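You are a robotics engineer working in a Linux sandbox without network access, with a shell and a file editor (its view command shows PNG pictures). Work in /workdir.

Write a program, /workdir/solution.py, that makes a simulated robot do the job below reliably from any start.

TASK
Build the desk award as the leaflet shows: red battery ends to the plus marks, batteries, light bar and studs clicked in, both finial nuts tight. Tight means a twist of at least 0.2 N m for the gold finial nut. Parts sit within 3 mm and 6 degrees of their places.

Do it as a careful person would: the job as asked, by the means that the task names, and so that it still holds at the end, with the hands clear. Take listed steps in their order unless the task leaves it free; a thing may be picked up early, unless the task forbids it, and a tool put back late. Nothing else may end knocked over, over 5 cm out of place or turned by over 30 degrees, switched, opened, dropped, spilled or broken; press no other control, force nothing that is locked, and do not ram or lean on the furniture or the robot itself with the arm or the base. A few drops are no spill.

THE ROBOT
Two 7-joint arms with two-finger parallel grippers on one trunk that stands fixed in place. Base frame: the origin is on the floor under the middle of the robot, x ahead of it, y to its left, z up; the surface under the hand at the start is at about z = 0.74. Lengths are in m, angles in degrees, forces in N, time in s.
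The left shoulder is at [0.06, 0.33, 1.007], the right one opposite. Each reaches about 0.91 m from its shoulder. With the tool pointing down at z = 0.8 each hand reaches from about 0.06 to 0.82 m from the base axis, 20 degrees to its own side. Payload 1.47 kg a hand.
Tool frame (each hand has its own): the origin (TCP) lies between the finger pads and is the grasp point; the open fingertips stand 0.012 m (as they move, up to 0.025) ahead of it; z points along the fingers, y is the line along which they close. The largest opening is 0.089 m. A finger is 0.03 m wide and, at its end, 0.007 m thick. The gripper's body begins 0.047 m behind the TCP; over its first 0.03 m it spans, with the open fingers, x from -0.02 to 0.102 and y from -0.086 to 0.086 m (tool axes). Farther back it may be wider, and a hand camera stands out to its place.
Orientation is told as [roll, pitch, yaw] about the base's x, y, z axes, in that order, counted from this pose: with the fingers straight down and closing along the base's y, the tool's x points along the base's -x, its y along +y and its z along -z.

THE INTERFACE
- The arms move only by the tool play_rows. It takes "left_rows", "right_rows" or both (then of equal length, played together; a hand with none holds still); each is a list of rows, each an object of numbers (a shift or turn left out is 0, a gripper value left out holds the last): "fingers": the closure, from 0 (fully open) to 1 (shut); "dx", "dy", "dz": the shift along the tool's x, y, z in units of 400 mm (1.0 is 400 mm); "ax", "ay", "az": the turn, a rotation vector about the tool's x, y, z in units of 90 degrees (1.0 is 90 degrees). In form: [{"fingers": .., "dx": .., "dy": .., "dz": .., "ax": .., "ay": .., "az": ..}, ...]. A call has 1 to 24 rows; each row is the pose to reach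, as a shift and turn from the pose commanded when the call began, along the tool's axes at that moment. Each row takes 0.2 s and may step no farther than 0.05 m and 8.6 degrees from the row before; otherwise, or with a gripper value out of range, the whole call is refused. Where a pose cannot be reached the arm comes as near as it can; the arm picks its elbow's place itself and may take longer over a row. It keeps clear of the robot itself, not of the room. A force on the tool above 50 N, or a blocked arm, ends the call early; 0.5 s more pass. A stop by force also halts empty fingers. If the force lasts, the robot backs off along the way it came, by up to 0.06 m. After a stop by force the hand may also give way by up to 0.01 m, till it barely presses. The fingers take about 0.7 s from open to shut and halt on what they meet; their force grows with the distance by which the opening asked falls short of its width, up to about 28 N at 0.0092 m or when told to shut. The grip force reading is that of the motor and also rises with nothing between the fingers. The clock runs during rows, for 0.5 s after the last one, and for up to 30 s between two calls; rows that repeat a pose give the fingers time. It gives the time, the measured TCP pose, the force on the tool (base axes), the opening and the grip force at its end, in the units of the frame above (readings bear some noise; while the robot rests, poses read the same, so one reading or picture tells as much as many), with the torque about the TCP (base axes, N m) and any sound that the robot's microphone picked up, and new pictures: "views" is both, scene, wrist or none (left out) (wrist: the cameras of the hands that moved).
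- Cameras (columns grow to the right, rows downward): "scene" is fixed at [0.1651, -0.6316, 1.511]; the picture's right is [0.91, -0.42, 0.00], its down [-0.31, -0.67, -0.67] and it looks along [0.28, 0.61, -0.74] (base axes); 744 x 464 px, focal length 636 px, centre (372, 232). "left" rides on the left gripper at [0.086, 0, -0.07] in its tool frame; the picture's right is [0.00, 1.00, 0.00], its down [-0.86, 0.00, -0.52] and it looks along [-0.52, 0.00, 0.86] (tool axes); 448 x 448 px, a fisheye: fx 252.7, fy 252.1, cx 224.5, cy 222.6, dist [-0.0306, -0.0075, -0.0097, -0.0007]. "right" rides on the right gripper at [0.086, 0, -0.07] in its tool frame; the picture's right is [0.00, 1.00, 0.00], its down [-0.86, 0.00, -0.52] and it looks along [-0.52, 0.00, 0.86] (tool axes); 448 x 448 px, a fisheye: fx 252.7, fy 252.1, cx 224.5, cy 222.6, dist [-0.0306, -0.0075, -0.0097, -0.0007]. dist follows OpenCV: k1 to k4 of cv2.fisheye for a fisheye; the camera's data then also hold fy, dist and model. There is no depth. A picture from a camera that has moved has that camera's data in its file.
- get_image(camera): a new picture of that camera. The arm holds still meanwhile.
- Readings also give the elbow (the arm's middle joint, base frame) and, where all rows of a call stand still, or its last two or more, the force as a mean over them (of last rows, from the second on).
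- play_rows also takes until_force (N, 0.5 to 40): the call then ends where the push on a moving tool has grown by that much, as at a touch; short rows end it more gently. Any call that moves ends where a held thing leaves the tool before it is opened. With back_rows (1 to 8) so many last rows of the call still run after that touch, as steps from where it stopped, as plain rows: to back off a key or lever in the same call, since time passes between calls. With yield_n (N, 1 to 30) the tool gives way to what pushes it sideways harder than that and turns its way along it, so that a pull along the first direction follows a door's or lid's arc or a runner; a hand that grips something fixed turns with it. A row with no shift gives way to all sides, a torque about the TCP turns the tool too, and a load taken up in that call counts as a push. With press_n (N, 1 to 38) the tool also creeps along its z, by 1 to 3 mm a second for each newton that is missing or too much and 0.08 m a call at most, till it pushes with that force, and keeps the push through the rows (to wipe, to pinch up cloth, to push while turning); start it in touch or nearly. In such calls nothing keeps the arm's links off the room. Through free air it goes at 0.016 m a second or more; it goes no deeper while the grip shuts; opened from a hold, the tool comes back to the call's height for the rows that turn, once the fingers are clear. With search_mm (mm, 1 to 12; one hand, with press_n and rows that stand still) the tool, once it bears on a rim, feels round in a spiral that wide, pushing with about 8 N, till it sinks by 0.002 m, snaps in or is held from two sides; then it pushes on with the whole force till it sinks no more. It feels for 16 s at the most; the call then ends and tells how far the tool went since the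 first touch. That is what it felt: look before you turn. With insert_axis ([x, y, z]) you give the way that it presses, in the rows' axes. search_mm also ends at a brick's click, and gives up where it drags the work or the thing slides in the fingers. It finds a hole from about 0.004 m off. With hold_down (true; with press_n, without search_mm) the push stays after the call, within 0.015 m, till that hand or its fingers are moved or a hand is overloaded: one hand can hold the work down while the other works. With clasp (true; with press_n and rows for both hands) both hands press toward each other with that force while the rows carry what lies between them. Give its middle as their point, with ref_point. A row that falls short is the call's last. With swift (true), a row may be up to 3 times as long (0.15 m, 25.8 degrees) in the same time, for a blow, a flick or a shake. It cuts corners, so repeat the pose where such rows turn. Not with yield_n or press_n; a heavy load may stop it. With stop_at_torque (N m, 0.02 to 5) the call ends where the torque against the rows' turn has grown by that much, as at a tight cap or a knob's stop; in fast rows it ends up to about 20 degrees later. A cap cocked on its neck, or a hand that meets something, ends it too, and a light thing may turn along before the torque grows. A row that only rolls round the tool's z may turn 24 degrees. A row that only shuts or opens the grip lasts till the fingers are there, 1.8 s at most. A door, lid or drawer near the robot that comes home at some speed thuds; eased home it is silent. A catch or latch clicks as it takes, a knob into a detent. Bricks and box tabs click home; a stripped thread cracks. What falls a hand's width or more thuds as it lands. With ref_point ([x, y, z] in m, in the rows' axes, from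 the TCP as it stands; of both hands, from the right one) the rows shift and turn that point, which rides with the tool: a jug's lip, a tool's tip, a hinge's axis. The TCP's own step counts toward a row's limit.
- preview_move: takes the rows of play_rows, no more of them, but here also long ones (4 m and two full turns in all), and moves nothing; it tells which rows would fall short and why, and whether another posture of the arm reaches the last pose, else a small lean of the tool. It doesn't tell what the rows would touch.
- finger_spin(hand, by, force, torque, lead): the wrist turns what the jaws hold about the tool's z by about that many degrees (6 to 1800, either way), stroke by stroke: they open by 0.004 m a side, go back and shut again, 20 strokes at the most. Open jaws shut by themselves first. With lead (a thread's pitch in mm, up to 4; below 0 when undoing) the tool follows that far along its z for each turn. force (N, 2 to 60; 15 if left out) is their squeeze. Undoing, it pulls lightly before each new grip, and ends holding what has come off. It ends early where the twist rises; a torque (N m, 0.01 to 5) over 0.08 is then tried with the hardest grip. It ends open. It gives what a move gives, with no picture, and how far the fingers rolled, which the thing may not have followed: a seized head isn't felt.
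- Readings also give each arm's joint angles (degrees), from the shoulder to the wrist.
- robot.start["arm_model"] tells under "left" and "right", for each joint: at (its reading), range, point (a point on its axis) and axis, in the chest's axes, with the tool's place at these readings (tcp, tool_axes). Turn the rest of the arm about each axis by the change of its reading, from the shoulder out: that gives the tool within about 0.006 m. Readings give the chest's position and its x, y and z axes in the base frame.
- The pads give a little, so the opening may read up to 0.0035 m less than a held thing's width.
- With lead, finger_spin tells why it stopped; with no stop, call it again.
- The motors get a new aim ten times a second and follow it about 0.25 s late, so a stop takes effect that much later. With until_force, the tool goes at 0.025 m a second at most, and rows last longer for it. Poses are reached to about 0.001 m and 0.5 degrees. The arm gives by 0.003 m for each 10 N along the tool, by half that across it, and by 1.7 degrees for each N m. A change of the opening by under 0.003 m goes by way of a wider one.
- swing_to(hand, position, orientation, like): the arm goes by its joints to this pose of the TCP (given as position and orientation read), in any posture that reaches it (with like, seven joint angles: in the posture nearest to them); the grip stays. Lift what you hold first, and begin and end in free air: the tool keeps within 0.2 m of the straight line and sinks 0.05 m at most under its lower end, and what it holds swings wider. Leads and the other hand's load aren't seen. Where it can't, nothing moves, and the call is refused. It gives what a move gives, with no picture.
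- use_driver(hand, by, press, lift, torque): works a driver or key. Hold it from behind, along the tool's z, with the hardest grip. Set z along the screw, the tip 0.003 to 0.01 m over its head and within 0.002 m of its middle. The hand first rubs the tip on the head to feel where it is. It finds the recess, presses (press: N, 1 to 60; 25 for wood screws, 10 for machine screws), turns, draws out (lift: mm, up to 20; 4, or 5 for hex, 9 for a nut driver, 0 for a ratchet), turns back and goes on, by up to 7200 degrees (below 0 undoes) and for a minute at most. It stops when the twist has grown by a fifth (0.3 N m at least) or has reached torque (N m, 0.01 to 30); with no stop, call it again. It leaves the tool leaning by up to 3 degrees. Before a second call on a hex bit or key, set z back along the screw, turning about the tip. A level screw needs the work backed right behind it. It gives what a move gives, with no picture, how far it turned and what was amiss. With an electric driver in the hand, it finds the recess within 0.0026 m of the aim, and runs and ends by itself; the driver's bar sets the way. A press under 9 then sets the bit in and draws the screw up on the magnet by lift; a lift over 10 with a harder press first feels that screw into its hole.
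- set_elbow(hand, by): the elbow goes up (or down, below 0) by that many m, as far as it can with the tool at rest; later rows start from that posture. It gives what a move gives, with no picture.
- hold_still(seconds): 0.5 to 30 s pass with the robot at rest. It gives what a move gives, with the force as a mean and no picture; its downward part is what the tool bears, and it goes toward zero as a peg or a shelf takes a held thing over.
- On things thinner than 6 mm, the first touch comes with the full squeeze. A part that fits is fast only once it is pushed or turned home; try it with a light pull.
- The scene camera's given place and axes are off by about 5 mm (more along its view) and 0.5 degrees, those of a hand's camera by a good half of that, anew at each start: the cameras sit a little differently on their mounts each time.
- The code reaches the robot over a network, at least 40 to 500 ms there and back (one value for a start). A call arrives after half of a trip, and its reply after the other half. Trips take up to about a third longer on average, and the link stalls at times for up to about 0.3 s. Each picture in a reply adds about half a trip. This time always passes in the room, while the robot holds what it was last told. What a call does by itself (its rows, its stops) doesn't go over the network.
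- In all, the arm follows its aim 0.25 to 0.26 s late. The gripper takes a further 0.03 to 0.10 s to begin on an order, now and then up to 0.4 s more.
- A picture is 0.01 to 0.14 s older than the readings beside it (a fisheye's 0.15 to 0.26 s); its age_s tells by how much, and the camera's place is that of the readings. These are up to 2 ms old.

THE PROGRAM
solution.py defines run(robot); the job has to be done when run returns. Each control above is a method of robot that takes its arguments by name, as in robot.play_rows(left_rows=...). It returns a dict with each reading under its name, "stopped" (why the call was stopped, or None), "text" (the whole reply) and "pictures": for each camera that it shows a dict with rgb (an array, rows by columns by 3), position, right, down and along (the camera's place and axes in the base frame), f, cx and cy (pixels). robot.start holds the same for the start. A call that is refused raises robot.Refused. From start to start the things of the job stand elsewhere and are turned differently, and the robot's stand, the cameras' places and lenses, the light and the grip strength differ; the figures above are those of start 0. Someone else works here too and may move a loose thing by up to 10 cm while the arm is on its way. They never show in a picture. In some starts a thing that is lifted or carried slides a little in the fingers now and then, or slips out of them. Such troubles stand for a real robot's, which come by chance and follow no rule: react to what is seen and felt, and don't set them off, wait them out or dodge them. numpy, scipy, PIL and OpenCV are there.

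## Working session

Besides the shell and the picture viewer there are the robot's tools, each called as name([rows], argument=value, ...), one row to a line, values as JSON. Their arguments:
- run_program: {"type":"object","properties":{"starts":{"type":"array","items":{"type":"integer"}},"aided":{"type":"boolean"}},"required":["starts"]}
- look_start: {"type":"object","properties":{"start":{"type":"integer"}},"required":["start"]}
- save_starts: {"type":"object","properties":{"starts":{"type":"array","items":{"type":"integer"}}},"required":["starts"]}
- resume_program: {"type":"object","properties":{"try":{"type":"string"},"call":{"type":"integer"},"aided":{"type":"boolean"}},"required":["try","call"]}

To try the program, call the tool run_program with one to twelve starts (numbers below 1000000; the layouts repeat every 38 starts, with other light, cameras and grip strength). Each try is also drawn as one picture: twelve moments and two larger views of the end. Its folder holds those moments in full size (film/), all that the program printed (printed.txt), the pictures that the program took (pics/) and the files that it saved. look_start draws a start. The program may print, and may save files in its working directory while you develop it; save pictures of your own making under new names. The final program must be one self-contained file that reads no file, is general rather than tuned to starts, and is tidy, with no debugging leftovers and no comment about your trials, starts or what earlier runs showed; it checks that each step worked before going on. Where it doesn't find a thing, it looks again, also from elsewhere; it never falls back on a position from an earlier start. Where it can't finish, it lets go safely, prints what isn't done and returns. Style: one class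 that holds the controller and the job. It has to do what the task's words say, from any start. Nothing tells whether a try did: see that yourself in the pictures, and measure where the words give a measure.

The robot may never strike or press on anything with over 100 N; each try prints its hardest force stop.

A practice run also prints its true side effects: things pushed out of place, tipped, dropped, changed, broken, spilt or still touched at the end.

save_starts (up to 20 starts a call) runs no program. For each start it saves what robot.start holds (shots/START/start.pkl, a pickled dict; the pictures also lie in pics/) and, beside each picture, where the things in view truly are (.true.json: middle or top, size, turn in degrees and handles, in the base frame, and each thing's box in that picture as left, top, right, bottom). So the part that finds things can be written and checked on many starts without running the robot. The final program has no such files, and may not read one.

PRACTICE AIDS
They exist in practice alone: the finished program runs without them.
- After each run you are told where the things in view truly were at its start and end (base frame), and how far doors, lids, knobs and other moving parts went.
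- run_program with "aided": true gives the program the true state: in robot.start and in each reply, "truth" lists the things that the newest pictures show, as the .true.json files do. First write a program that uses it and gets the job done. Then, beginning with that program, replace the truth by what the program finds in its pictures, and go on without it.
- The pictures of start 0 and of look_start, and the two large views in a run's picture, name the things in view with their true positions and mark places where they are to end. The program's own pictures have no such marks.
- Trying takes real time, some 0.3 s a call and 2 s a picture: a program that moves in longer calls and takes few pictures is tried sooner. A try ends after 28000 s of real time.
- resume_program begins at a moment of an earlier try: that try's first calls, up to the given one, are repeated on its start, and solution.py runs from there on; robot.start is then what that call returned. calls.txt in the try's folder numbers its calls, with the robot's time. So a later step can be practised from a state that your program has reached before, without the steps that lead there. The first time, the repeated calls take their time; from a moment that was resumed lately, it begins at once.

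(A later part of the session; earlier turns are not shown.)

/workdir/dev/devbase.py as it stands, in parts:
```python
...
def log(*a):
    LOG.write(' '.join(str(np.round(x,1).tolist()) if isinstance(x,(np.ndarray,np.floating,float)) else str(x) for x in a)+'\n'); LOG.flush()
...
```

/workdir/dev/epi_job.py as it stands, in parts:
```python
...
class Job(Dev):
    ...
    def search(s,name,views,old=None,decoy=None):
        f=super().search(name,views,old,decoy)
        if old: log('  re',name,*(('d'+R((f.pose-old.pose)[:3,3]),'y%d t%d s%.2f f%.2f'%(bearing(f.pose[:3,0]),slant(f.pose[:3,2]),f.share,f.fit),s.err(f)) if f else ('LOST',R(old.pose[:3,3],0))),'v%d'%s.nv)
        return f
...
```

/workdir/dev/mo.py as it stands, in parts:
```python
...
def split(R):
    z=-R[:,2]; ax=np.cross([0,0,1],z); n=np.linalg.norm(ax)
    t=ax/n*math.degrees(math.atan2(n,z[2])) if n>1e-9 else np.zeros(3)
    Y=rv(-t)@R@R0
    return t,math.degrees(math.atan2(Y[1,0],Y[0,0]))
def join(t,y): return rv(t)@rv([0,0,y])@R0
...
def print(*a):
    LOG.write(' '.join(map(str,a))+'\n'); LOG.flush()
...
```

run_program(starts=[304,305,306,307,308,309,310,311,312,313,314,315], aided=true)

```text
start 304: the program ran to its end; ended at 2366 s after 942 calls; force stops 0; side effects: none; picture: runs/025_start304/film.png
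truly, at the start (base frame, m): maple battery cover middle [0.293, 0.403, 0.76], turned 89.0 degrees; grooved maple pillar middle [0.555, -0.06, 0.809], turned -90.0 degrees; grooved maple pillar middle [0.555, -0.13, 0.809], turned 90.0 degrees; blue play panel middle [0.549, 0.38, 0.784], turned -90.0 degrees; walnut middle rail middle [0.399, 0.365, 0.755], turned -134.0 degrees; gold name panel middle [0.48, 0.38, 0.759], turned -90.0 degrees; walnut top beam middle [0.353, 0.13, 0.756], turned -90.0 degrees; gold star crest middle [0.5, -0.2, 0.78], turned -90.0 degrees; green battery cell middle [0.255, -0.166, 0.747], turned -84.0 degrees; green battery cell middle [0.423, -0.056, 0.756], turned 24.0 degrees; green battery cell middle [0.426, -0.287, 0.747], turned 161.0 degrees; blue star stud middle [0.301, -0.226, 0.754], turned -127.0 degrees; blue star stud middle [0.534, -0.019, 0.754], turned -111.0 degrees; blue star stud middle [0.522, -0.297, 0.745], turned 18.0 degrees; gold finial nut middle [0.321, -0.289, 0.754], turned -167.0 degrees; gold finial nut middle [0.48, -0.048, 0.763], turned -118.0 degrees
truly, at the end (base frame, m): maple battery cover middle [0.45, 0.13, 0.785], turned -90.0 degrees; grooved maple pillar middle [0.506, 0.205, 0.834], turned -90.0 degrees; grooved maple pillar middle [0.507, 0.055, 0.834], turned 90.0 degrees; blue play panel middle [0.506, 0.13, 0.824], turned -90.0 degrees; walnut middle rail middle [0.507, 0.13, 0.866], turned 90.0 degrees; walnut top beam middle [0.506, 0.131, 0.901], turned -90.0 degrees; gold star crest middle [0.506, 0.131, 0.929], turned -90.0 degrees; green battery cell middle [0.255, -0.166, 0.747], turned -84.0 degrees; green battery cell middle [0.422, -0.056, 0.756], turned 24.0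 degrees; green battery cell middle [0.426, -0.287, 0.747], turned 161.0 degrees; blue star stud middle [0.301, -0.226, 0.754], turned -127.0 degrees; blue star stud middle [0.534, -0.019, 0.754], turned -111.0 degrees; blue star stud middle [0.522, -0.297, 0.745], turned 18.0 degrees; gold finial nut middle [0.506, 0.055, 0.922], turned -91.0 degrees; gold finial nut middle [0.506, 0.205, 0.922], turned -174.0 degrees; white light bar middle [0.506, 0.13, 0.781], turned 90.0 degrees
The award is built.

start 305: the program ran to its end; ended at 4392 s after 1566 calls; force stops 0; side effects: none; picture: runs/025_start305/film.png
truly, at the start (base frame, m): maple battery cover middle [0.282, 0.254, 0.757], turned -99.0 degrees; grooved maple pillar middle [0.505, -0.26, 0.809], turned -90.0 degrees; grooved maple pillar middle [0.505, -0.33, 0.809], turned 90.0 degrees; blue play panel middle [0.499, 0.18, 0.784], turned -90.0 degrees; walnut middle rail middle [0.365, 0.18, 0.755], turned -90.0 degrees; gold name panel middle [0.408, 0.079, 0.759], turned -6.0 degrees; walnut top beam middle [0.303, -0.07, 0.756], turned -90.0 degrees; gold star crest middle [0.45, -0.4, 0.78], turned -90.0 degrees; green battery cell middle [0.236, 0.034, 0.756], turned -162.0 degrees; green battery cell middle [0.391, -0.293, 0.756], turned 57.0 degrees; green battery cell middle [0.453, -0.321, 0.756], turned -62.0 degrees; blue star stud middle [0.281, -0.334, 0.754], turned 77.0 degrees; blue star stud middle [0.253, -0.172, 0.754], turned -115.0 degrees; blue star stud middle [0.311, -0.477, 0.745], turned -101.0 degrees; gold finial nut middle [0.442, -0.225, 0.763], turned 39.0 degrees; gold finial nut middle [0.396, -0.453, 0.758], turned -73.0 degrees
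truly, at the end (base frame, m): maple battery cover middle [0.399, -0.07, 0.785], turned 89.0 degrees; grooved maple pillar middle [0.456, -0.146, 0.834], turned 90.0 degrees; grooved maple pillar middle [0.457, 0.005, 0.834], turned -90.0 degrees; blue play panel middle [0.456, -0.07, 0.825], turned -90.0 degrees; walnut middle rail middle [0.457, -0.071, 0.867], turned -90.0 degrees; gold name panel middle [0.457, -0.071, 0.884], turned 90.0 degrees; walnut top beam middle [0.455, -0.071, 0.901], turned -90.0 degrees; gold star crest middle [0.516, -0.354, 0.754], turned -116.0 degrees; green battery cell middle [0.236, 0.034, 0.756], turned -162.0 degrees; green battery cell middle [0.391, -0.293, 0.756], turned 57.0 degrees; green battery cell middle [0.568, 0.083, 0.756], turned 120.0 degrees; blue star stud middle [0.281, -0.334, 0.754], turned 77.0 degrees; blue star stud middle [0.253, -0.172, 0.754], turned -115.0 degrees; blue star stud middle [0.311, -0.477, 0.745], turned -101.0 degrees; gold finial nut middle [0.456, -0.145, 0.922], turned 145.0 degrees; gold finial nut middle [0.456, 0.005, 0.922], turned 61.0 degrees
The award is built.

start 306: the program ran to its end; ended at 756 s after 312 calls; force stops 0; side effects: none; picture: runs/025_start306/film.png
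truly, at the start (base frame, m): maple battery cover middle [0.37, 0.18, 0.76], turned -90.0 degrees; grooved maple pillar middle [0.605, -0.26, 0.809], turned -90.0 degrees; grooved maple pillar middle [0.605, -0.33, 0.809], turned 90.0 degrees; blue play panel middle [0.599, 0.18, 0.784], turned -90.0 degrees; walnut middle rail middle [0.689, 0.217, 0.755], turned 25.0 degrees; gold name panel middle [0.485, 0.266, 0.759], turned 117.0 degrees; walnut top beam middle [0.403, -0.07, 0.756], turned -90.0 degrees; gold star crest middle [0.55, -0.4, 0.78], turned -90.0 degrees; green battery cell middle [0.337, -0.174, 0.756], turned 41.0 degrees; green battery cell middle [0.431, -0.423, 0.756], turned 31.0 degrees; green battery cell middle [0.312, -0.423, 0.755], turned -172.0 degrees; blue star stud middle [0.457, -0.359, 0.754], turned -46.0 degrees; blue star stud middle [0.454, -0.5, 0.745], turned 48.0 degrees; blue star stud middle [0.345, -0.267, 0.754], turned 75.0 degrees; gold finial nut middle [0.459, -0.303, 0.763], turned -26.0 degrees; gold finial nut middle [0.602, -0.402, 0.763], turned 85.0 degrees
truly, at the end (base frame, m): maple battery cover middle [0.498, -0.07, 0.785], turned -90.0 degrees; grooved maple pillar middle [0.605, -0.26, 0.809], turned -90.0 degrees; grooved maple pillar middle [0.605, -0.33, 0.809], turned 90.0 degrees; blue play panel middle [0.599, 0.18, 0.784], turned -90.0 degrees; walnut middle rail middle [0.689, 0.217, 0.755], turned 25.0 degrees; gold name panel middle [0.485, 0.266, 0.759], turned 117.0 degrees; walnut top beam middle [0.403, -0.07, 0.756], turned -90.0 degrees; gold star crest middle [0.55, -0.4, 0.78], turned -90.0 degrees; blue star stud middle [0.498, -0.07, 0.797], turned -18.0 degrees; blue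 star stud middle [0.498, -0.12, 0.797], turned -18.0 degrees; blue star stud middle [0.498, -0.02, 0.797], turned 125.0 degrees; gold finial nut middle [0.459, -0.303, 0.763], turned -27.0 degrees; gold finial nut middle [0.602, -0.402, 0.763], turned 85.0 degrees; white light bar middle [0.601, 0.072, 0.757], turned 176.0 degrees
The award is built.

start 307: the program ran to its end; ended at 6208 s after 2703 calls; force stops 0; side effects: none; picture: runs/025_start307/film.png
truly, at the start (base frame, m): maple battery cover middle [0.27, 0.38, 0.76], turned -90.0 degrees; grooved maple pillar middle [0.505, -0.06, 0.809], turned -90.0 degrees; grooved maple pillar middle [0.505, -0.13, 0.809], turned 90.0 degrees; blue play panel middle [0.499, 0.38, 0.784], turned -90.0 degrees; walnut middle rail middle [0.424, 0.273, 0.755], turned -4.0 degrees; gold name panel middle [0.559, 0.3, 0.759], turned 82.0 degrees; walnut top beam middle [0.303, 0.13, 0.756], turned -90.0 degrees; gold star crest middle [0.45, -0.2, 0.78], turned -90.0 degrees; green battery cell middle [0.303, -0.006, 0.756], turned 40.0 degrees; green battery cell middle [0.285, -0.222, 0.756], turned 1.0 degrees; green battery cell middle [0.201, -0.2, 0.747], turned -87.0 degrees; blue star stud middle [0.224, -0.139, 0.754], turned 95.0 degrees; blue star stud middle [0.208, -0.046, 0.751], turned 148.0 degrees; blue star stud middle [0.27, -0.289, 0.745], turned 111.0 degrees; gold finial nut middle [0.447, -0.024, 0.763], turned 5.0 degrees; gold finial nut middle [0.301, -0.127, 0.763], turned 68.0 degrees
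truly, at the end (base frame, m): maple battery cover middle [0.4, 0.13, 0.785], turned 90.0 degrees; grooved maple pillar middle [0.457, 0.205, 0.834], turned -90.0 degrees; grooved maple pillar middle [0.457, 0.054, 0.834], turned 90.0 degrees; blue play panel middle [0.457, 0.129, 0.827], turned -90.0 degrees; walnut middle rail middle [0.424, 0.273, 0.755], turned -4.0 degrees; gold name panel middle [0.559, 0.3, 0.759], turned 82.0 degrees; walnut top beam middle [0.423, 0.123, 0.798], turned -90.0 degrees; gold star crest middle [0.45, -0.2, 0.78], turned -90.0 degrees; green battery cell middle [0.303, -0.006, 0.756], turned 40.0 degrees; green battery cell middle [0.285, -0.222, 0.756], turned 1.0 degrees; green battery cell middle [0.201, -0.2, 0.747], turned -87.0 degrees; blue star stud middle [0.224, -0.139, 0.754], turned 95.0 degrees; blue star stud middle [0.207, -0.047, 0.751], turned 151.0 degrees; blue star stud middle [0.27, -0.289, 0.745], turned 111.0 degrees; gold finial nut middle [0.447, -0.024, 0.763], turned 5.0 degrees; gold finial nut middle [0.301, -0.127, 0.763], turned 68.0 degrees
The award is built.

start 308: the program ran to its end; ended at 1568 s after 557 calls; force stops 0; side effects: none; picture: runs/025_start308/film.png
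truly, at the start (base frame, m): maple battery cover middle [0.416, 0.212, 0.76], turned 92.0 degrees; grooved maple pillar middle [0.655, -0.21, 0.809], turned -90.0 degrees; grooved maple pillar middle [0.655, -0.28, 0.809], turned 90.0 degrees; blue play panel middle [0.649, 0.23, 0.784], turned -90.0 degrees; walnut middle rail middle [0.508, 0.296, 0.755], turned -129.0 degrees; gold name panel middle [0.726, 0.245, 0.759], turned 120.0 degrees; walnut top beam middle [0.453, -0.02, 0.756], turned -90.0 degrees; gold star crest middle [0.6, -0.35, 0.78], turned -90.0 degrees; green battery cell middle [0.391, 0.005, 0.756], turned 75.0 degrees; green battery cell middle [0.402, -0.09, 0.756], turned -113.0 degrees; green battery cell middle [0.392, -0.146, 0.756], turned -157.0 degrees; blue star stud middle [0.356, -0.361, 0.75], turned -33.0 degrees; blue star stud middle [0.566, -0.384, 0.754], turned 163.0 degrees; blue star stud middle [0.531, -0.233, 0.754], turned 118.0 degrees; gold finial nut middle [0.645, -0.32, 0.763], turned 178.0 degrees; gold finial nut middle [0.601, -0.19, 0.763], turned -165.0 degrees
truly, at the end (base frame, m): maple battery cover middle [0.55, -0.019, 0.785], turned 90.0 degrees; grooved maple pillar middle [0.677, -0.105, 0.762], turned 1.0 degrees; grooved maple pillar middle [0.606, 0.056, 0.834], turned -90.0 degrees; blue play panel middle [0.649, 0.23, 0.784], turned -90.0 degrees; walnut middle rail middle [0.508, 0.296, 0.755], turned -129.0 degrees; gold name panel middle [0.726, 0.245, 0.759], turned 120.0 degrees; walnut top beam middle [0.453, -0.02, 0.756], turned -90.0 degrees; gold star crest middle [0.6, -0.35, 0.78], turned -90.0 degrees; green battery cell middle [0.391, 0.005, 0.756], turned 75.0 degrees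; green battery cell middle [0.402, -0.09, 0.756], turned -113.0 degrees; green battery cell middle [0.392, -0.146, 0.756], turned -157.0 degrees; blue star stud middle [0.356, -0.362, 0.75], turned -33.0 degrees; blue star stud middle [0.566, -0.384, 0.754], turned 163.0 degrees; blue star stud middle [0.531, -0.233, 0.754], turned 118.0 degrees; gold finial nut middle [0.645, -0.32, 0.763], turned 178.0 degrees; gold finial nut middle [0.601, -0.19, 0.763], turned -165.0 degrees
The award is built.

start 309: the program ran to its end; ended at 3420 s after 1176 calls; force stops 0; side effects: none; picture: runs/025_start309/film.png
truly, at the start (base frame, m): maple battery cover middle [0.37, 0.38, 0.76], turned -90.0 degrees; grooved maple pillar middle [0.605, -0.06, 0.809], turned -90.0 degrees; grooved maple pillar middle [0.605, -0.13, 0.809], turned 90.0 degrees; blue play panel middle [0.599, 0.38, 0.784], turned -90.0 degrees; walnut middle rail middle [0.634, 0.375, 0.755], turned 81.0 degrees; gold name panel middle [0.504, 0.445, 0.759], turned -1.0 degrees; walnut top beam middle [0.403, 0.13, 0.756], turned -90.0 degrees; gold star crest middle [0.55, -0.2, 0.78], turned -90.0 degrees; green battery cell middle [0.543, -0.302, 0.747], turned -143.0 degrees; green battery cell middle [0.499, -0.041, 0.756], turned -105.0 degrees; green battery cell middle [0.414, -0.303, 0.747], turned 12.0 degrees; blue star stud middle [0.508, -0.212, 0.754], turned 136.0 degrees; blue star stud middle [0.435, -0.013, 0.754], turned 162.0 degrees; blue star stud middle [0.442, -0.104, 0.754], turned 26.0 degrees; gold finial nut middle [0.301, -0.115, 0.754], turned 160.0 degrees; gold finial nut middle [0.613, -0.222, 0.763], turned 29.0 degrees
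truly, at the end (base frame, m): maple battery cover middle [0.499, 0.13, 0.785], turned -90.0 degrees; grooved maple pillar middle [0.605, -0.06, 0.809], turned -90.0 degrees; grooved maple pillar middle [0.605, -0.13, 0.809], turned 90.0 degrees; blue play panel middle [0.599, 0.38, 0.784], turned -90.0 degrees; walnut middle rail middle [0.634, 0.375, 0.755], turned 81.0 degrees; gold name panel middle [0.504, 0.445, 0.759], turned -1.0 degrees; walnut top beam middle [0.403, 0.13, 0.756], turned -90.0 degrees; gold star crest middle [0.55, -0.2, 0.78], turned -90.0 degrees; blue star stud middle [0.499, 0.13, 0.797], turned -172.0 degrees; blue star stud middle [0.543, 0.181, 0.791], turned 105.0 degrees; blue star stud middle [0.499, 0.18, 0.797], turned -87.0 degrees; gold finial nut middle [0.301, -0.115, 0.754], turned 160.0 degrees; gold finial nut middle [0.613, -0.222, 0.763], turned 29.0 degrees; white light bar middle [0.292, 0.015, 0.747], turned 96.0 degrees
The award is built.

start 310: the program ran to its end; ended at 4387 s after 1954 calls; force stops 1, the hardest at 56 N; side effects: none; picture: runs/025_start310/film.png
truly, at the start (base frame, m): maple battery cover middle [0.479, 0.255, 0.76], turned -94.0 degrees; grooved maple pillar middle [0.605, -0.21, 0.809], turned -90.0 degrees; grooved maple pillar middle [0.605, -0.28, 0.809], turned 90.0 degrees; blue play panel middle [0.599, 0.23, 0.784], turned -90.0 degrees; walnut middle rail middle [0.646, 0.215, 0.755], turned 78.0 degrees; gold name panel middle [0.294, 0.109, 0.75], turned -90.0 degrees; walnut top beam middle [0.403, -0.02, 0.756], turned -90.0 degrees; gold star crest middle [0.55, -0.35, 0.78], turned -90.0 degrees; green battery cell middle [0.43, -0.217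, 0.756], turned -15.0 degrees; green battery cell middle [0.589, -0.382, 0.756], turned 55.0 degrees; green battery cell middle [0.313, -0.349, 0.756], turned -179.0 degrees; blue star stud middle [0.322, -0.304, 0.754], turned 149.0 degrees; blue star stud middle [0.427, -0.263, 0.754], turned -164.0 degrees; blue star stud middle [0.302, -0.243, 0.745], turned -61.0 degrees; gold finial nut middle [0.531, -0.442, 0.754], turned -79.0 degrees; gold finial nut middle [0.409, -0.149, 0.763], turned 70.0 degrees
truly, at the end (base frame, m): maple battery cover middle [0.499, -0.033, 0.79], turned -90.0 degrees; grooved maple pillar middle [0.556, 0.044, 0.835], turned -90.0 degrees; grooved maple pillar middle [0.555, -0.106, 0.841], turned 92.0 degrees; blue play panel middle [0.431, -0.012, 0.765], turned -89.0 degrees; walnut middle rail middle [0.652, 0.215, 0.755], turned 85.0 degrees; gold name panel middle [0.294, 0.109, 0.75], turned -90.0 degrees; walnut top beam middle [0.412, -0.023, 0.756], turned -87.0 degrees; gold star crest middle [0.349, 0.004, 0.78], turned 60.0 degrees; green battery cell middle [0.43, -0.216, 0.756], turned -15.0 degrees; green battery cell middle [0.589, -0.381, 0.756], turned 55.0 degrees; green battery cell middle [0.308, -0.349, 0.754], turned -180.0 degrees; blue star stud middle [0.322, -0.304, 0.754], turned 149.0 degrees; blue star stud middle [0.427, -0.262, 0.754], turned -164.0 degrees; blue star stud middle [0.302, -0.243, 0.745], turned -61.0 degrees; gold finial nut middle [0.531, -0.442, 0.754], turned -79.0 degrees; gold finial nut middle [0.409, -0.148, 0.763], turned 70.0 degrees
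The award is built.

start 311: the program ran to its end; ended at 4758 s after 1645 calls; force stops 0; side effects: none; picture: runs/025_start311/film.png
truly, at the start (base frame, m): maple battery cover middle [0.37, 0.23, 0.76], turned -90.0 degrees; grooved maple pillar middle [0.605, -0.21, 0.809], turned -90.0 degrees; grooved maple pillar middle [0.605, -0.28, 0.809], turned 90.0 degrees; blue play panel middle [0.599, 0.23, 0.784], turned -90.0 degrees; walnut middle rail middle [0.465, 0.23, 0.755], turned -90.0 degrees; gold name panel middle [0.693, 0.261, 0.759], turned -106.0 degrees; walnut top beam middle [0.403, -0.02, 0.756], turned -90.0 degrees; gold star crest middle [0.55, -0.35, 0.78], turned -90.0 degrees; green battery cell middle [0.355, -0.215, 0.756], turned -90.0 degrees; green battery cell middle [0.448, -0.455, 0.747], turned 139.0 degrees; green battery cell middle [0.458, -0.281, 0.756], turned -65.0 degrees; blue star stud middle [0.309, -0.396, 0.75], turned -64.0 degrees; blue star stud middle [0.542, -0.197, 0.754], turned 171.0 degrees; blue star stud middle [0.303, -0.323, 0.75], turned 117.0 degrees; gold finial nut middle [0.419, -0.388, 0.763], turned -54.0 degrees; gold finial nut middle [0.426, -0.158, 0.763], turned 68.0 degrees
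truly, at the end (base frame, m): maple battery cover middle [0.499, -0.019, 0.785], turned -90.0 degrees; grooved maple pillar middle [0.557, 0.056, 0.834], turned -89.0 degrees; grooved maple pillar middle [0.557, -0.095, 0.834], turned 91.0 degrees; blue play panel middle [0.556, -0.02, 0.814], turned -90.0 degrees; walnut middle rail middle [0.557, -0.02, 0.855], turned 90.0 degrees; gold name panel middle [0.557, -0.019, 0.872], turned -90.0 degrees; walnut top beam middle [0.557, -0.019, 0.901], turned -90.0 degrees; gold star crest middle [0.557, -0.019, 0.929], turned 90.0 degrees; green battery cell middle [0.355, -0.215, 0.756], turned -90.0 degrees; green battery cell middle [0.448, -0.455, 0.747], turned 139.0 degrees; green battery cell middle [0.458, -0.281, 0.756], turned -65.0 degrees; blue star stud middle [0.308, -0.397, 0.75], turned -65.0 degrees; blue star stud middle [0.542, -0.197, 0.754], turned 171.0 degrees; blue star stud middle [0.303, -0.323, 0.745], turned 113.0 degrees; gold finial nut middle [0.557, 0.055, 0.922], turned -50.0 degrees; gold finial nut middle [0.557, -0.095, 0.922], turned -4.0 degrees
The award is built.

start 312: the program ran to its end; ended at 5431 s after 1835 calls; force stops 0; side effects: none; picture: runs/025_start312/film.png
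truly, at the start (base frame, m): maple battery cover middle [0.282, 0.119, 0.76], turned 83.0 degrees; grooved maple pillar middle [0.555, -0.16, 0.809], turned -90.0 degrees; grooved maple pillar middle [0.555, -0.23, 0.809], turned 90.0 degrees; blue play panel middle [0.549, 0.28, 0.784], turned -90.0 degrees; walnut middle rail middle [0.611, 0.283, 0.755], turned 75.0 degrees; gold name panel middle [0.626, 0.173, 0.759], turned -12.0 degrees; walnut top beam middle [0.353, 0.03, 0.756], turned -90.0 degrees; gold star crest middle [0.5, -0.3, 0.78], turned -90.0 degrees; green battery cell middle [0.471, -0.413, 0.747], turned -84.0 degrees; green battery cell middle [0.389, -0.382, 0.747], turned -8.0 degrees; green battery cell middle [0.45, -0.318, 0.756], turned 18.0 degrees; blue star stud middle [0.291, -0.162, 0.754], turned -65.0 degrees; blue star stud middle [0.406, -0.244, 0.754], turned 30.0 degrees; blue star stud middle [0.541, -0.305, 0.754], turned 32.0 degrees; gold finial nut middle [0.517, -0.39, 0.754], turned 23.0 degrees; gold finial nut middle [0.353, -0.162, 0.763], turned 17.0 degrees
truly, at the end (base frame, m): maple battery cover middle [0.449, 0.03, 0.786], turned 90.0 degrees; grooved maple pillar middle [0.555, -0.16, 0.809], turned -90.0 degrees; grooved maple pillar middle [0.555, -0.23, 0.809], turned 90.0 degrees; blue play panel middle [0.549, 0.28, 0.784], turned -90.0 degrees; walnut middle rail middle [0.611, 0.283, 0.755], turned 75.0 degrees; gold name panel middle [0.626, 0.173, 0.759], turned -12.0 degrees; walnut top beam middle [0.353, 0.03, 0.756], turned -90.0 degrees; gold star crest middle [0.5, -0.3, 0.78], turned -90.0 degrees; blue star stud middle [0.449, 0.03, 0.797], turned -103.0 degrees; blue star stud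 middle [0.342, 0.184, 0.754], turned -105.0 degrees; blue star stud middle [0.449, 0.08, 0.797], turned -17.0 degrees; gold finial nut middle [0.517, -0.39, 0.754], turned 23.0 degrees; gold finial nut middle [0.353, -0.162, 0.763], turned 17.0 degrees; white light bar middle [0.495, 0.213, 0.757], turned 57.0 degrees
The award is built.

start 313: the program ran to its end; ended at 4656 s after 1734 calls; force stops 0; side effects: none; picture: runs/025_start313/film.png
truly, at the start (base frame, m): maple battery cover middle [0.42, 0.28, 0.76], turned -90.0 degrees; grooved maple pillar middle [0.655, -0.16, 0.809], turned -90.0 degrees; grooved maple pillar middle [0.655, -0.23, 0.809], turned 90.0 degrees; blue play panel middle [0.649, 0.28, 0.784], turned -90.0 degrees; walnut middle rail middle [0.509, 0.309, 0.755], turned -113.0 degrees; gold name panel middle [0.739, 0.27, 0.759], turned 74.0 degrees; walnut top beam middle [0.453, 0.03, 0.756], turned -90.0 degrees; gold star crest middle [0.6, -0.3, 0.78], turned -90.0 degrees; green battery cell middle [0.517, -0.373, 0.747], turned -79.0 degrees; green battery cell middle [0.569, -0.23, 0.756], turned -37.0 degrees; green battery cell middle [0.419, -0.209, 0.756], turned -2.0 degrees; blue star stud middle [0.527, -0.17, 0.754], turned -88.0 degrees; blue star stud middle [0.669, -0.08, 0.754], turned -67.0 degrees; blue star stud middle [0.647, -0.346, 0.751], turned 88.0 degrees; gold finial nut middle [0.366, -0.167, 0.763], turned 50.0 degrees; gold finial nut middle [0.512, -0.259, 0.763], turned -39.0 degrees
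truly, at the end (base frame, m): maple battery cover middle [0.55, 0.03, 0.785], turned -90.0 degrees; grooved maple pillar middle [0.607, -0.045, 0.834], turned 90.0 degrees; grooved maple pillar middle [0.607, 0.106, 0.834], turned -89.0 degrees; blue play panel middle [0.606, 0.03, 0.824], turned -90.0 degrees; walnut middle rail middle [0.607, 0.03, 0.866], turned -90.0 degrees; walnut top beam middle [0.607, 0.031, 0.901], turned -90.0 degrees; gold star crest middle [0.607, 0.031, 0.929], turned 90.0 degrees; green battery cell middle [0.517, -0.373, 0.747], turned -79.0 degrees; green battery cell middle [0.569, -0.23, 0.756], turned -37.0 degrees; green battery cell middle [0.419, -0.209, 0.756], turned -2.0 degrees; blue star stud middle [0.527, -0.17, 0.754], turned -88.0 degrees; blue star stud middle [0.665, -0.085, 0.754], turned -66.0 degrees; blue star stud middle [0.647, -0.347, 0.751], turned 87.0 degrees; gold finial nut middle [0.607, 0.105, 0.922], turned 17.0 degrees; gold finial nut middle [0.607, -0.045, 0.922], turned 18.0 degrees; white light bar middle [0.607, 0.03, 0.781], turned -90.0 degrees
The award is built.

start 314: the program ran to its end; ended at 1792 s after 703 calls; force stops 0; side effects: none; picture: runs/025_start314/film.png
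truly, at the start (base frame, m): maple battery cover middle [0.27, 0.23, 0.76], turned -90.0 degrees; grooved maple pillar middle [0.505, -0.21, 0.809], turned -90.0 degrees; grooved maple pillar middle [0.505, -0.28, 0.809], turned 90.0 degrees; blue play panel middle [0.499, 0.23, 0.784], turned -90.0 degrees; walnut middle rail middle [0.391, 0.208, 0.755], turned 86.0 degrees; gold name panel middle [0.578, 0.202, 0.759], turned 67.0 degrees; walnut top beam middle [0.303, -0.02, 0.756], turned -90.0 degrees; gold star crest middle [0.45, -0.35, 0.78], turned -90.0 degrees; green battery cell middle [0.202, -0.324, 0.747], turned 103.0 degrees; green battery cell middle [0.233, -0.258, 0.756], turned -143.0 degrees; green battery cell middle [0.384, -0.429, 0.747], turned -145.0 degrees; blue star stud middle [0.36, -0.361, 0.754], turned -30.0 degrees; blue star stud middle [0.343, -0.176, 0.754], turned -19.0 degrees; blue star stud middle [0.376, -0.25, 0.754], turned 91.0 degrees; gold finial nut middle [0.2, -0.186, 0.758], turned 131.0 degrees; gold finial nut middle [0.504, -0.45, 0.754], turned -33.0 degrees
truly, at the end (base frame, m): maple battery cover middle [0.399, -0.02, 0.785], turned -90.0 degrees; grooved maple pillar middle [0.456, 0.056, 0.834], turned -90.0 degrees; grooved maple pillar middle [0.456, -0.094, 0.834], turned 90.0 degrees; blue play panel middle [0.455, -0.018, 0.824], turned -90.0 degrees; walnut middle rail middle [0.456, -0.02, 0.866], turned 90.0 degrees; gold name panel middle [0.457, -0.018, 0.882], turned 90.0 degrees; walnut top beam middle [0.457, -0.019, 0.901], turned 90.0 degrees; gold star crest middle [0.457, -0.019, 0.929], turned 89.0 degrees; green battery cell middle [0.202, -0.324, 0.747], turned 103.0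 degrees; green battery cell middle [0.233, -0.258, 0.756], turned -143.0 degrees; green battery cell middle [0.384, -0.429, 0.747], turned -145.0 degrees; blue star stud middle [0.36, -0.361, 0.754], turned -30.0 degrees; blue star stud middle [0.343, -0.176, 0.754], turned -19.0 degrees; blue star stud middle [0.376, -0.25, 0.754], turned 91.0 degrees; gold finial nut middle [0.456, 0.056, 0.922], turned -156.0 degrees; gold finial nut middle [0.456, -0.094, 0.922], turned 32.0 degrees
The award is built.

start 315: the program ran to its end; ended at 766 s after 325 calls; force stops 0; side effects: none; picture: runs/025_start315/film.png
truly, at the start (base frame, m): maple battery cover middle [0.427, 0.208, 0.76], turned -101.0 degrees; grooved maple pillar middle [0.605, -0.26, 0.809], turned -90.0 degrees; grooved maple pillar middle [0.605, -0.33, 0.809], turned 90.0 degrees; blue play panel middle [0.599, 0.18, 0.784], turned -90.0 degrees; walnut middle rail middle [0.676, 0.225, 0.755], turned 144.0 degrees; gold name panel middle [0.508, 0.14, 0.759], turned -80.0 degrees; walnut top beam middle [0.403, -0.07, 0.756], turned -90.0 degrees; gold star crest middle [0.55, -0.4, 0.78], turned -90.0 degrees; green battery cell middle [0.503, -0.398, 0.756], turned 48.0 degrees; green battery cell middle [0.338, -0.141, 0.756], turned 31.0 degrees; green battery cell middle [0.417, -0.262, 0.756], turned -169.0 degrees; blue star stud middle [0.389, -0.377, 0.754], turned -49.0 degrees; blue star stud middle [0.353, -0.448, 0.751], turned -64.0 degrees; blue star stud middle [0.575, -0.479, 0.745], turned 8.0 degrees; gold finial nut middle [0.35, -0.191, 0.763], turned 71.0 degrees; gold finial nut middle [0.401, -0.206, 0.763], turned 123.0 degrees
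truly, at the end (base frame, m): maple battery cover middle [0.499, -0.071, 0.785], turned -90.0 degrees; grooved maple pillar middle [0.605, -0.26, 0.809], turned -90.0 degrees; grooved maple pillar middle [0.605, -0.33, 0.809], turned 90.0 degrees; blue play panel middle [0.599, 0.18, 0.784], turned -90.0 degrees; walnut middle rail middle [0.676, 0.225, 0.755], turned 144.0 degrees; gold name panel middle [0.508, 0.14, 0.759], turned -80.0 degrees; walnut top beam middle [0.403, -0.07, 0.756], turned -90.0 degrees; gold star crest middle [0.55, -0.4, 0.78], turned -90.0 degrees; blue star stud middle [0.499, -0.071, 0.797], turned -19.0 degrees; blue star stud middle [0.499, -0.021, 0.797], turned -90.0 degrees; blue star stud middle [0.499, -0.121, 0.797], turned -18.0 degrees; gold finial nut middle [0.35, -0.191, 0.763], turned 71.0 degrees; gold finial nut middle [0.401, -0.206, 0.763], turned 123.0 degrees; white light bar middle [0.552, -0.211, 0.757], turned 176.0 degrees
The award is built.
```

```bash
cd /workdir && cat > dev/drops.py <<'EOF'
import sys,glob,re
for d in sorted(glob.glob('/workdir/runs/%s_start*'%sys.argv[1])):
    out=[]
    for blk in re.split(r'^STEP ',open(d+'/log.txt').read(),flags=re.M)[1:]:
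        name=re.match(r'([a-z ]+) -?\d',blk).group(1); sb=len(re.findall('SETBACK',blk)); g=re.search(r'GIVEUP (.*)',blk)
        seq=''.join(x[0] for x in re.findall(r'plan \w+ (\w+)',blk))
        if 'DROP' in blk or sb or g: out.append('%s%s:%s/%d%s'%('' if 'DROP' in blk else '(nodrop)',name.split()[0],seq,sb,' GIVEUP['+g.group(1)[:40]+']' if g else ''))
    print(d[-3:],' '.join(out))
EOF
python dev/drops.py 025
```

```text
304 pillar:ff/1 blue:fooooro/7 rail:ff/1 name:ffff/3 beam:ff/1 crest:ff/1 nut:ff/1 nut:ff/1
305 light:foooooooooo/16 GIVEUP[the fingers have not closed on the light] pillar:ff/1 blue:fooooooffrroff/14 name:ff/1 beam:fff/2 crest:frrrrrrrrrrrrrrr/15 GIVEUP[the fingers meet something on their way ] nut:ff/1 nut:frf/1
306 battery:ff/1 (nodrop)battery:ff/1 stud:ff/1 stud:rf/1
307 (nodrop)cover:ff/1 light:f/16 GIVEUP[no light bar is to be seen] pillar:ff/1 pillar:ff/1 blue:fffffffrofffffff/15 GIVEUP[the blue panel does not sit in its place] beam:f/16 GIVEUP[no beam is to be seen]
308 light:foof/3 pillar:ff/1 (nodrop)pillar:/16 GIVEUP[no way is seen to take the pillar]
309 battery:ff/1 battery:ffffrrfrfrfrfff/16 GIVEUP[the fingers have not closed on the batte] cover:ffff/4 stud:ff/1 (nodrop)stud:/16 GIVEUP[no way is seen to take the stud]
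310 pillar:ff/1 pillar:frf/1 blue:fofrrrrofrr/14 GIVEUP[the fingers have not closed on the blue ] (nodrop)beam:/16 GIVEUP[no beam is to be seen]
311 light:o/16 GIVEUP[no way is seen to take the light bar] pillar:ff/1 blue:ff/2 rail:ff/1 name:ff/1 beam:ff/1 nut:ff/1 nut:ff/1
312 battery:ffffffffffff/16 GIVEUP[the battery is not between the fingers] battery:fffffffff/11 battery:ffffffrfrff/12 cover:ff/1 stud:ff/1 stud:frf/1 stud:rrrr/16 GIVEUP[the stud is not between the fingers]
313 light:f/16 GIVEUP[no light bar is to be seen] pillar:ff/1 pillar:rrrrf/3 blue:ffrrf/6 rail:fof/2 (nodrop)name:ff/1 crest:fo/1 nut:ff/1
314 pillar:ff/1 blue:fof/2 name:oo/1 beam:foo/1 crest:fo/1 nut:frf/1 nut:rrrf/1
315 battery:rrf/1 stud:ff/1 stud:ff/1 (nodrop)stud:fff/2
```

```bash
cd /workdir && cat dev/vw.py | cut -c1-260; cat dev/step.sh; cat src/f_find.py
```

```text
exec(open('/workdir/dev/ld.py').read())
# vw.py run "[(st,n,name or None),...]" cols half zoom
ims=[]; run=int(sys.argv[1]); cols,half,zoom=(int(sys.argv[3]),int(sys.argv[4]),float(sys.argv[5])) if len(sys.argv)>3 else (4,223,.85)
for st,n,name in eval(sys.argv[2]):
    b,v=moment(run,st,n); W=list(_RUN.values())[0][1]
    b2,_=moment(run,st,min(n+1,len(W)-1)); things=[p for p in b2.loose+b2.placed if p.name==name]+[p for p in [moment(run,st,n)[0].held[v.hand]] if p and p.name==name]
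    things.sort(key=lambda p:length(project(v,p.pose[:3,3])-v.centre))
    c=things[0].pose[:3,3] if things and half<200 else carry(v.pose,(0,0,100))
    ims.append(label(crop(v,c,half,zoom,things[:1]),'%d v%d %s'%(st,n,v.tag)))
sheet(ims,cols)
#!/bin/bash
# step.sh run start name [lines]
awk -v n="$3" '/^STEP/{on=index($0,"STEP " n)==1} on' /workdir/runs/$1_start$2/log.txt | head -${4:-40} | cut -c1-${5:-170}

    # ------------------------------------------------------------ finding things

    def climb(self, poses, merit, jolt, spreads):
        """Betters the best of the poses by ever smaller random jolts and returns the winner with its merit."""
        merits = merit(poses, 50)
        order = np.argsort(-merits)[:300]
        cells = np.column_stack([poses[order, :2, 3] / 30, np.abs(poses[order, 2, :3]) * 0.8, poses[order, :2, 0] * 1.4]).round()
        poses = poses[order[np.sort(np.unique(cells, axis=0, return_index=True)[1])]]
        for number, spread in enumerate(spreads):
            lines = poses[:max(1, round(14 * 0.68 ** number))]
            brood = np.repeat(lines[:, None], 40 if number < 3 else 60, 1)
            brood[:, 1:] = jolt(brood[:, 1:].reshape(-1, 4, 4), spread).reshape(len(lines), -1, 4, 4)
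            merits = merit(brood.reshape(-1, 4, 4), 60 + 25 * number).reshape(len(lines), -1)
            poses = brood[range(len(lines)), merits.argmax(1)][np.argsort(-merits.max(1))]
        return poses[0], merits.max()

    def jolted(self, poses, solid, spread, freedom):
        """The poses, shifted and turned at random along some of the free axes, their points moving by about the spread."""
        noise = self.random.normal(0, spread, (len(poses), 6)) * (self.random.random((len(poses), 6)) < freedom)
        axes = poses[:, :3, :3]
        levers = np.sqrt(np.sum(np.diff(solid.bounds, axis=0) ** 2 * (1 - axes ** 2), -1) / 8)
        jolted = moved(poses, noise[:, :3])
        jolted[:, :3, :3] = Rotation.from_rotvec(noise[:, 3:] / levers).as_matrix() @ axes
        return jolted

    def resting_height(self, solid, poses):
        """The height of the middle at which the solid, posed so, touches mat, table or base."""
        points = carry(poses, np.vstack([solid.corners, solid.edge[::len(solid.edge) // 50]]))
        return poses[..., 2, 3] + (self.ground(points) - points[..., 2]).max(-1)

    def guesses(self, solid, clues, count, near):
        """Random resting poses of a solid that put it on pixels of its main colour."""
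        colour = np.bincount(solid.colours).argmax()
        eyes, lines = [], []
        for view, odds, _ in clues:
            patches = np.uint8(odds[colour] > 50).reshape(len(view.rgb), -1)
            pixels = np.argwhere(cv2.erode(patches, np.ones((3, 3), np.uint8)))[:, ::-1]
            lines.append(sight_lines(view, pixels[::1 + len(pixels) // 2000]))
            eyes.append(np.tile(view.pose[:3, 3], (len(lines[-1]), 1)))
        eyes, lines = np.vstack(eyes), np.vstack(lines)
        hits = eyes + lines * (MAT_TOP + 15 - eyes[:, 2:]) / lines[:, 2:].clip(None, -0.3)
        useful = np.flatnonzero((lines[:, 2] < -0.3) & near(hits, 60))
        if len(useful) < 20:
            return np.zeros((0, 4, 4))
        _, cells, crowds = np.unique((hits[useful, :2] // 25) @ (1000, 1), return_inverse=True, return_counts=True)
        chances = np.minimum(1, 40 / crowds[cells])
        drawn = self.random.choice(useful, count, p=chances / chances.sum())
        sides = Rotation.from_rotvec(np.outer([0] * 5 + [90, -90, 180], X).tolist() + [90 * Y, -90 * Y], degrees=True)
        turns = Rotation.from_rotvec(np.outer(self.random.uniform(0, 2 * np.pi, count), Z)) * sides[self.random.integers(0, 10, count)]
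        poses = np.tile(np.eye(4), (count, 1, 1))
        poses[:, :3, :3] = turns.as_matrix()
        spots = turns.apply(solid.skin[self.random.choice(np.flatnonzero(solid.colours == colour), count)])
        heights = MAT_TOP - 2 - carry(poses, solid.corners)[..., 2].min(1) + spots[:, 2]
        poses[:, :3, 3] = eyes[drawn] + lines[drawn] * ((heights - eyes[drawn, 2]) / lines[drawn, 2])[:, None] - spots
        poses[:, 2, 3] = self.resting_height(solid, poses)
        return poses

    def search(self, name, views, old=None, decoy=None):
        """The likeliest place of a part in the pictures, anywhere or close to where it was known to be, or None."""
        solid = self.kit[name].solid
        clues = self.clues(views, solid, old)

        def near(points, slack=0):
            x, y = (points[..., k] - self.base.pose[k, 3] for k in (0, 1))
            on_bench = (x > -265) & (x < 300) & (y > -580) & (y < 460)
            if decoy:
                return on_bench & (length(points - decoy.pose[:3, 3]) > 50)
            if old:
                return on_bench & (length((points - old.pose[:3, 3])[..., :2]) < 12 + solid.bounds[1, 0] + slack)
            return on_bench

        def merit(poses, points):
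            lying = np.abs(poses[:, 2, :3]).argmax(1)
            lift = poses[:, 2, 3] - self.ground(poses[:, :3, 3]) - np.diff(solid.bounds, axis=0)[0, lying] / 2
            likely = np.exp(-0.015 * lift.clip(0)) * np.interp(poses[:, 2, 2], (-1, 0, 0.7), (0.8, 0.95, 1))
            backed, _, filled = np.sum(backing(solid, poses, clues, points), 1)
            return backed / np.sqrt(filled + 50) * np.where(backed > 0, likely, 1) - 1e3 * ~near(poses[:, :3, 3])

        def jolt(poses, spread):
            lift = (poses[:, 2, 3] - self.resting_height(solid, poses)) * self.random.integers(0, 2, len(poses))
            poses = self.jolted(poses, solid, spread, (0.7, 0.7, 0, 0.3, 0.3, 0.6))
            lift += self.random.normal(0, spread, len(poses)) * (self.random.random(len(poses)) < 0.15)
            poses[:, 2, 3] = self.resting_height(solid, poses) + lift.clip(0)
            return poses

        starts, poses = [old.pose] if old else [], self.guesses(solid, clues, 1500 if old else 4000, near)
        if len(poses):
            starts.append(self.climb(poses, merit, jolt, (7, 5, 4, 3, 2.5, 2, 1.5, 1.2, 1, 0.7))[0])
            starts += self.tumbled(name, starts[-1], merit)
        trials = [trial for start in starts for trial in self.variants(name, start, views, old)]
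        if not trials:
            return None
        poses = np.array([trial.pose for trial in trials])
        backed, _, filled = backing(solid, poses, clues, 600)
        scores = 200 * backed.sum(0) / np.sqrt((filled.sum(0) + 10) * (filled.sum(0).max() + 10)) + 10 * poses[:, 2, 2]
        scores[0] += 22 * bool(old)
        best = np.argmax(scores + [trial.support for trial in trials])
        find = self.right_way_up(trials[best], views, old)
        find.merit, find.share = merit(poses[best, None], 400)[0], np.sort(backed[:, best] / (filled[:, best] + 10))[-2:].mean()
        return find

    def tumbled(self, name, pose, merit):
        """The likeliest poses near this one for each tilt at which a part that looks much the same from all sides may lie."""
        kind, poses = self.kit[name], []
        middle = kind.solid.skin.mean(0)
        for tilt, sector in itertools.product(kind.tumbles, (0, 120, 240)):
            trials = np.array([frame(turn=(sector + yaw) * Z) @ frame(turn=tilt * X) for yaw in range(120)])
            trials = moved(trials, carry(pose, middle) - carry(trials, middle) + self.random.normal(0, 2, (120, 3)))
            trials[:, 2, 3] = self.resting_height(kind.solid, trials)
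            poses.append(trials[merit(trials, 200).argmax()])
        return poses

    def right_way_up(self, find, views, old):
        """Tells by its marks which way up a part lies; failing those it stands upright or has tipped off the mat's front edge."""
        kind, start = self.kit[find.name], find.pose
        if kind.flips:
            find.pose = max((start @ flip for flip in kind.flips),
                            key=lambda pose: self.marking(kind, pose, views) + 0.4 * pose[2, 2] ** 3 - 0.2 * pose[0, 2])
            if find.pose[:3, 2] @ start[:3, 2] < 0.9:
                self.fit_edges(find, views, find.spread, (2, 1.5), instead_of=old)
        return find

    def marking(self, kind, pose, views):
        """Positive where a picture shows a part's marks as this pose has them, negative where all that face them don't."""
        verdicts = []
        for view, face in itertools.product(views, kind.marks):
            eye, points = view.pose[:3, 3], carry(pose, face.points.reshape(-1, 3)).reshape(face.points.shape)
            pixels = project(view, points)
            seen = in_picture(view, pixels).all(0) & ~hidden([own_hand(view)], points[0], eye)
            if unit(eye - pose[:3, 3]) @ pose[:3, :3] @ face.normal > 0.3 and seen.mean() > 0.5:
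                blue = np.log(sample(view.smooth, pixels[:, seen])[..., 2] + 12)
                verdicts.append(face.weight * np.clip(np.median(blue[1:].min(0) - blue[0]) / face.contrast - 1, -1, 1))
        return max(verdicts, default=0)

    def variants(self, name, pose, views, old):
        """Fits of a part's edges from near a pose, set level if that fits as well, in each way that fills the same room."""
        def fitted(start, spread, reaches):
            trial = SimpleNamespace(name=name, solid=solid, pose=start, spread=spread)
            self.fit_edges(trial, views, spread, reaches, instead_of=old)
            return trial

        solid = self.kit[name].solid
        views = [view for view in views if length(project(view, pose[:3, 3]) - view.centre) < 280]
        best = fitted(pose, (3, 3, 2, 6, 6, 6), (3, 2.5, 2, 1.5))
        level = self.settled(best, best.pose)
        corners = carry(level, solid.corners)
        apart = np.abs(corners - carry(best.pose, solid.corners))[:, 2].max()
        if apart < 10:
            flat = fitted(level, (3, 3, 0.15, 0.1, 0.1, 5), (4, 3, 2, 1.5))
            steady = corners[:, 2].min() < self.ground(level[:3, 3]) + 1
            if flat.fit > best.fit - steady * (0.3 if apart < 4 else 0.1):
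                best = flat
        return [fitted(best.pose @ guise, best.spread, (2, 1.5)) for guise in self.kit[name].guises]

    def missing(self):
        """The kinds of part of which fewer are known than the award needs."""
        known = [part.name for part in self.loose + self.placed + [load for load in self.held.values() if load]]
        return [name for name in self.kit if known.count(name) < sum(step[0] == name for step in STEPS)]

    def gather(self, views):
        """Searches the pictures for the missing parts; where two claim the same spot, the better backed one gets it."""
        finds, second_looks = {}, [False, True]
        while True:
            finds.update({name: self.search(name, views) for name in self.missing() if name not in finds})
            coloured = [find for find in finds.values() if find and find.share > 0.4]
            sound = [find for find in coloured if find.fit > 0.45]
            if sound:
                best = finds.pop(max(sound, key=lambda find: find.merit * find.fit).name)
                self.loose.append(best)
                room = carry(best.pose, best.solid.edge[::3])
                finds = {name: find for name, find in finds.items()
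                         if not find or length(room[:, None] - carry(find.pose, find.solid.edge[::9])).min() > 12}
            elif coloured and second_looks:
                elsewhere = second_looks.pop(0)
                finds.update({find.name: self.search(find.name, views, decoy=find if elsewhere else None) for find in coloured})
            else:
                return

    def forget(self, part, spot=None):
        """Takes a part off the map; a spot tells where to look for it again."""
        self.loose = [other for other in self.loose if other is not part]
        self.spots += [] if spot is None else [spot.copy()]

    def review(self, views, wanted=None):
        """Measures the wanted part, and any that the pictures contradict, anew, and looks for missing ones."""
        for part in sorted(self.loose, key=lambda part: part is not wanted):
            if part is not wanted:
                offsets = [length(project(view, part.pose[:3, 3]) - view.centre) for view in views]
                backed, told = self.colours_for(part, views[np.argmin(offsets)]) if min(offsets) < 200 else (0, 0)
                if told < 150 or backed > 0:
                    continue
            find = self.search(part.name, views, part)
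            if find and find.share > -0.1 and find.fit > 0.3 and find.share + find.fit > 0.65:
                part.pose = find.pose
            else:
                self.forget(part, part.pose[:3, 3])
        self.gather(views)

    def colours_for(self, part, view):
        """The pixels of a picture that speak for a part less those against it, and all that tell anything."""
        return backing(part.solid, part.pose[None], self.clues([view], part.solid, part), 400)[:2, 0, 0]

    def shows(self, view, part):
        """Whether a picture's edges and colours bear out that a part is where it is thought to be."""
        backed, told = self.colours_for(part, view)
        trial = SimpleNamespace(solid=part.solid, pose=part.pose)
        return self.fit_edges(trial, [view], FIRM, (3, 2, 1.5), instead_of=part) + 0.25 * backed / (told + 30) > 0.5

    def find_base(self, views):
        solid = self.base.solid
        clues = self.clues(views, solid)
        poses = np.array([frame((x, y, BASE_TOP)) for x in range(330, 700, 12) for y in range(-220, 260, 12)])
        self.base.pose = self.climb(
            poses, lambda poses, points: backing(solid, poses, clues, 2 * points)[0].sum(0),
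            lambda poses, spread: self.jolted(poses, solid, spread, (1, 1, 0, 0, 0, 0.3)), (6, 4, 3, 2, 1.5, 1))[0]
        return self.fit_edges(self.base, views, (10, 10, 0.1, 0.01, 0.01, 2), (6, 5, 4, 3, 2, 1.5), mounts=True)
```

```bash
cd /workdir && for s in 305 307 311 313; do echo "== $s"; awk '/^STEP light/{f=1} /^STEP pillar/{f=0} f' runs/025_start$s/log.txt | cut -c1-150 | head -14; done
```

```text
== 305
STEP light bar 0 t199 c57 v23 cpu44
  re light bar d[0.6,-0.1,0.3] y-113 t0 s0.43 f0.81  v25
  plan right fit 2.7 [228.0,-88.0,757.0] > [456.0,-71.0,781.0] lean [0.0,6.0] head [66.0,90.0] grip [18.0,0.0,27.0] [33, 20]
  held w15.2 [0.3,0.0,-0.4] t227 c68 v26
  DROP row 7 of 14
  SETBACK FORCED: left the tool t232 c70 v26
  base [0.51,1.07] t254 c77 v29
  over [453.0,-52.0,828.0] ['light bar'] t254 c77 v29
  MISSING ['light bar']
  MISSING ['light bar']
  found light bar [704.0,231.0,757.0] y-90 t59 s0.52 f0.72
  re light bar d[-1.1,-1.0,-2.9] y-89 t152 s0.36 f0.53  v44
  re light bar d[0.3,0.4,-0.4] y-89 t147 s0.03 f0.49  v46
  MISSING ['light bar']
== 307
STEP light bar 0 t212 c81 v29 cpu47
  re light bar d[0.0,-0.3,-0.2] y-82 t0 s0.57 f0.88  v31
  plan left fit 2.7 [237.0,159.0,757.0] > [456.0,131.0,781.0] lean [0.0,6.0] head [-83.0,-90.0] grip [18.0,0.0,27.0] [33, 20]
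  held w15.0 [0.0,0.0,-0.1] t227 c89 v32
  DROP row 8 of 13
  SETBACK FORCED: left the tool t232 c91 v32
  base [0.63,0.19] t248 c97 v35
  over [454.0,113.0,828.0] ['light bar'] t248 c97 v35
  MISSING ['light bar']
  MISSING ['light bar']
  MISSING ['light bar']
  over [255.0,131.0,749.0] ['light bar'] t312 c123 v48
  MISSING ['light bar']
  over [425.0,131.0,749.0] ['light bar'] t325 c128 v51
== 311
STEP light bar 0 t190 c59 v23 cpu40
  re light bar d[-0.6,-0.8,-0.6] y101 t89 s0.64 f0.85  v25
  plan left offer 7.3 [291.0,-117.0,748.0] > [420.0,0.0,1000.0] lean [0.0,45.0] head [-78.0,0.0] grip [-45.0,21.0,0.0] [34, 25]
  held w16.1 [-0.6,0.0,-0.1] t206 c66 v26
   >> 67  thud
  DROP row 1 of 21
  SETBACK FORCED: left the tool t210 c68 v26
  over [306.0,-54.0,841.0] ['light bar'] t216 c71 v26
  MISSING ['light bar']
  MISSING ['light bar']
  MISSING ['light bar']
  over [356.0,-20.0,749.0] ['light bar'] t289 c96 v39
  MISSING ['light bar']
  over [526.0,-20.0,749.0] ['light bar'] t312 c104 v42
== 313
STEP light bar 0 t170 c55 v23 cpu39
  re light bar d[1.0,0.5,-0.3] y95 t0 s0.44 f0.89  v25
  plan right fit 3.3 [408.0,-36.0,757.0] > [606.0,30.0,781.0] lean [0.0,6.0] head [95.0,90.0] grip [18.0,0.0,27.0] [33, 24]
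  held w15.2 [0.2,0.0,-0.4] t198 c69 v26
  DROP row 7 of 12
  SETBACK FORCED: left the tool t205 c73 v26
  base [0.64,0.79] t229 c82 v29
  over [609.0,48.0,828.0] ['light bar'] t229 c82 v29
  MISSING ['light bar']
  MISSING ['light bar']
  MISSING ['light bar']
  over [405.0,30.0,749.0] ['light bar'] t297 c103 v42
  MISSING ['light bar']
  over [575.0,30.0,749.0] ['light bar'] t308 c106 v45
```

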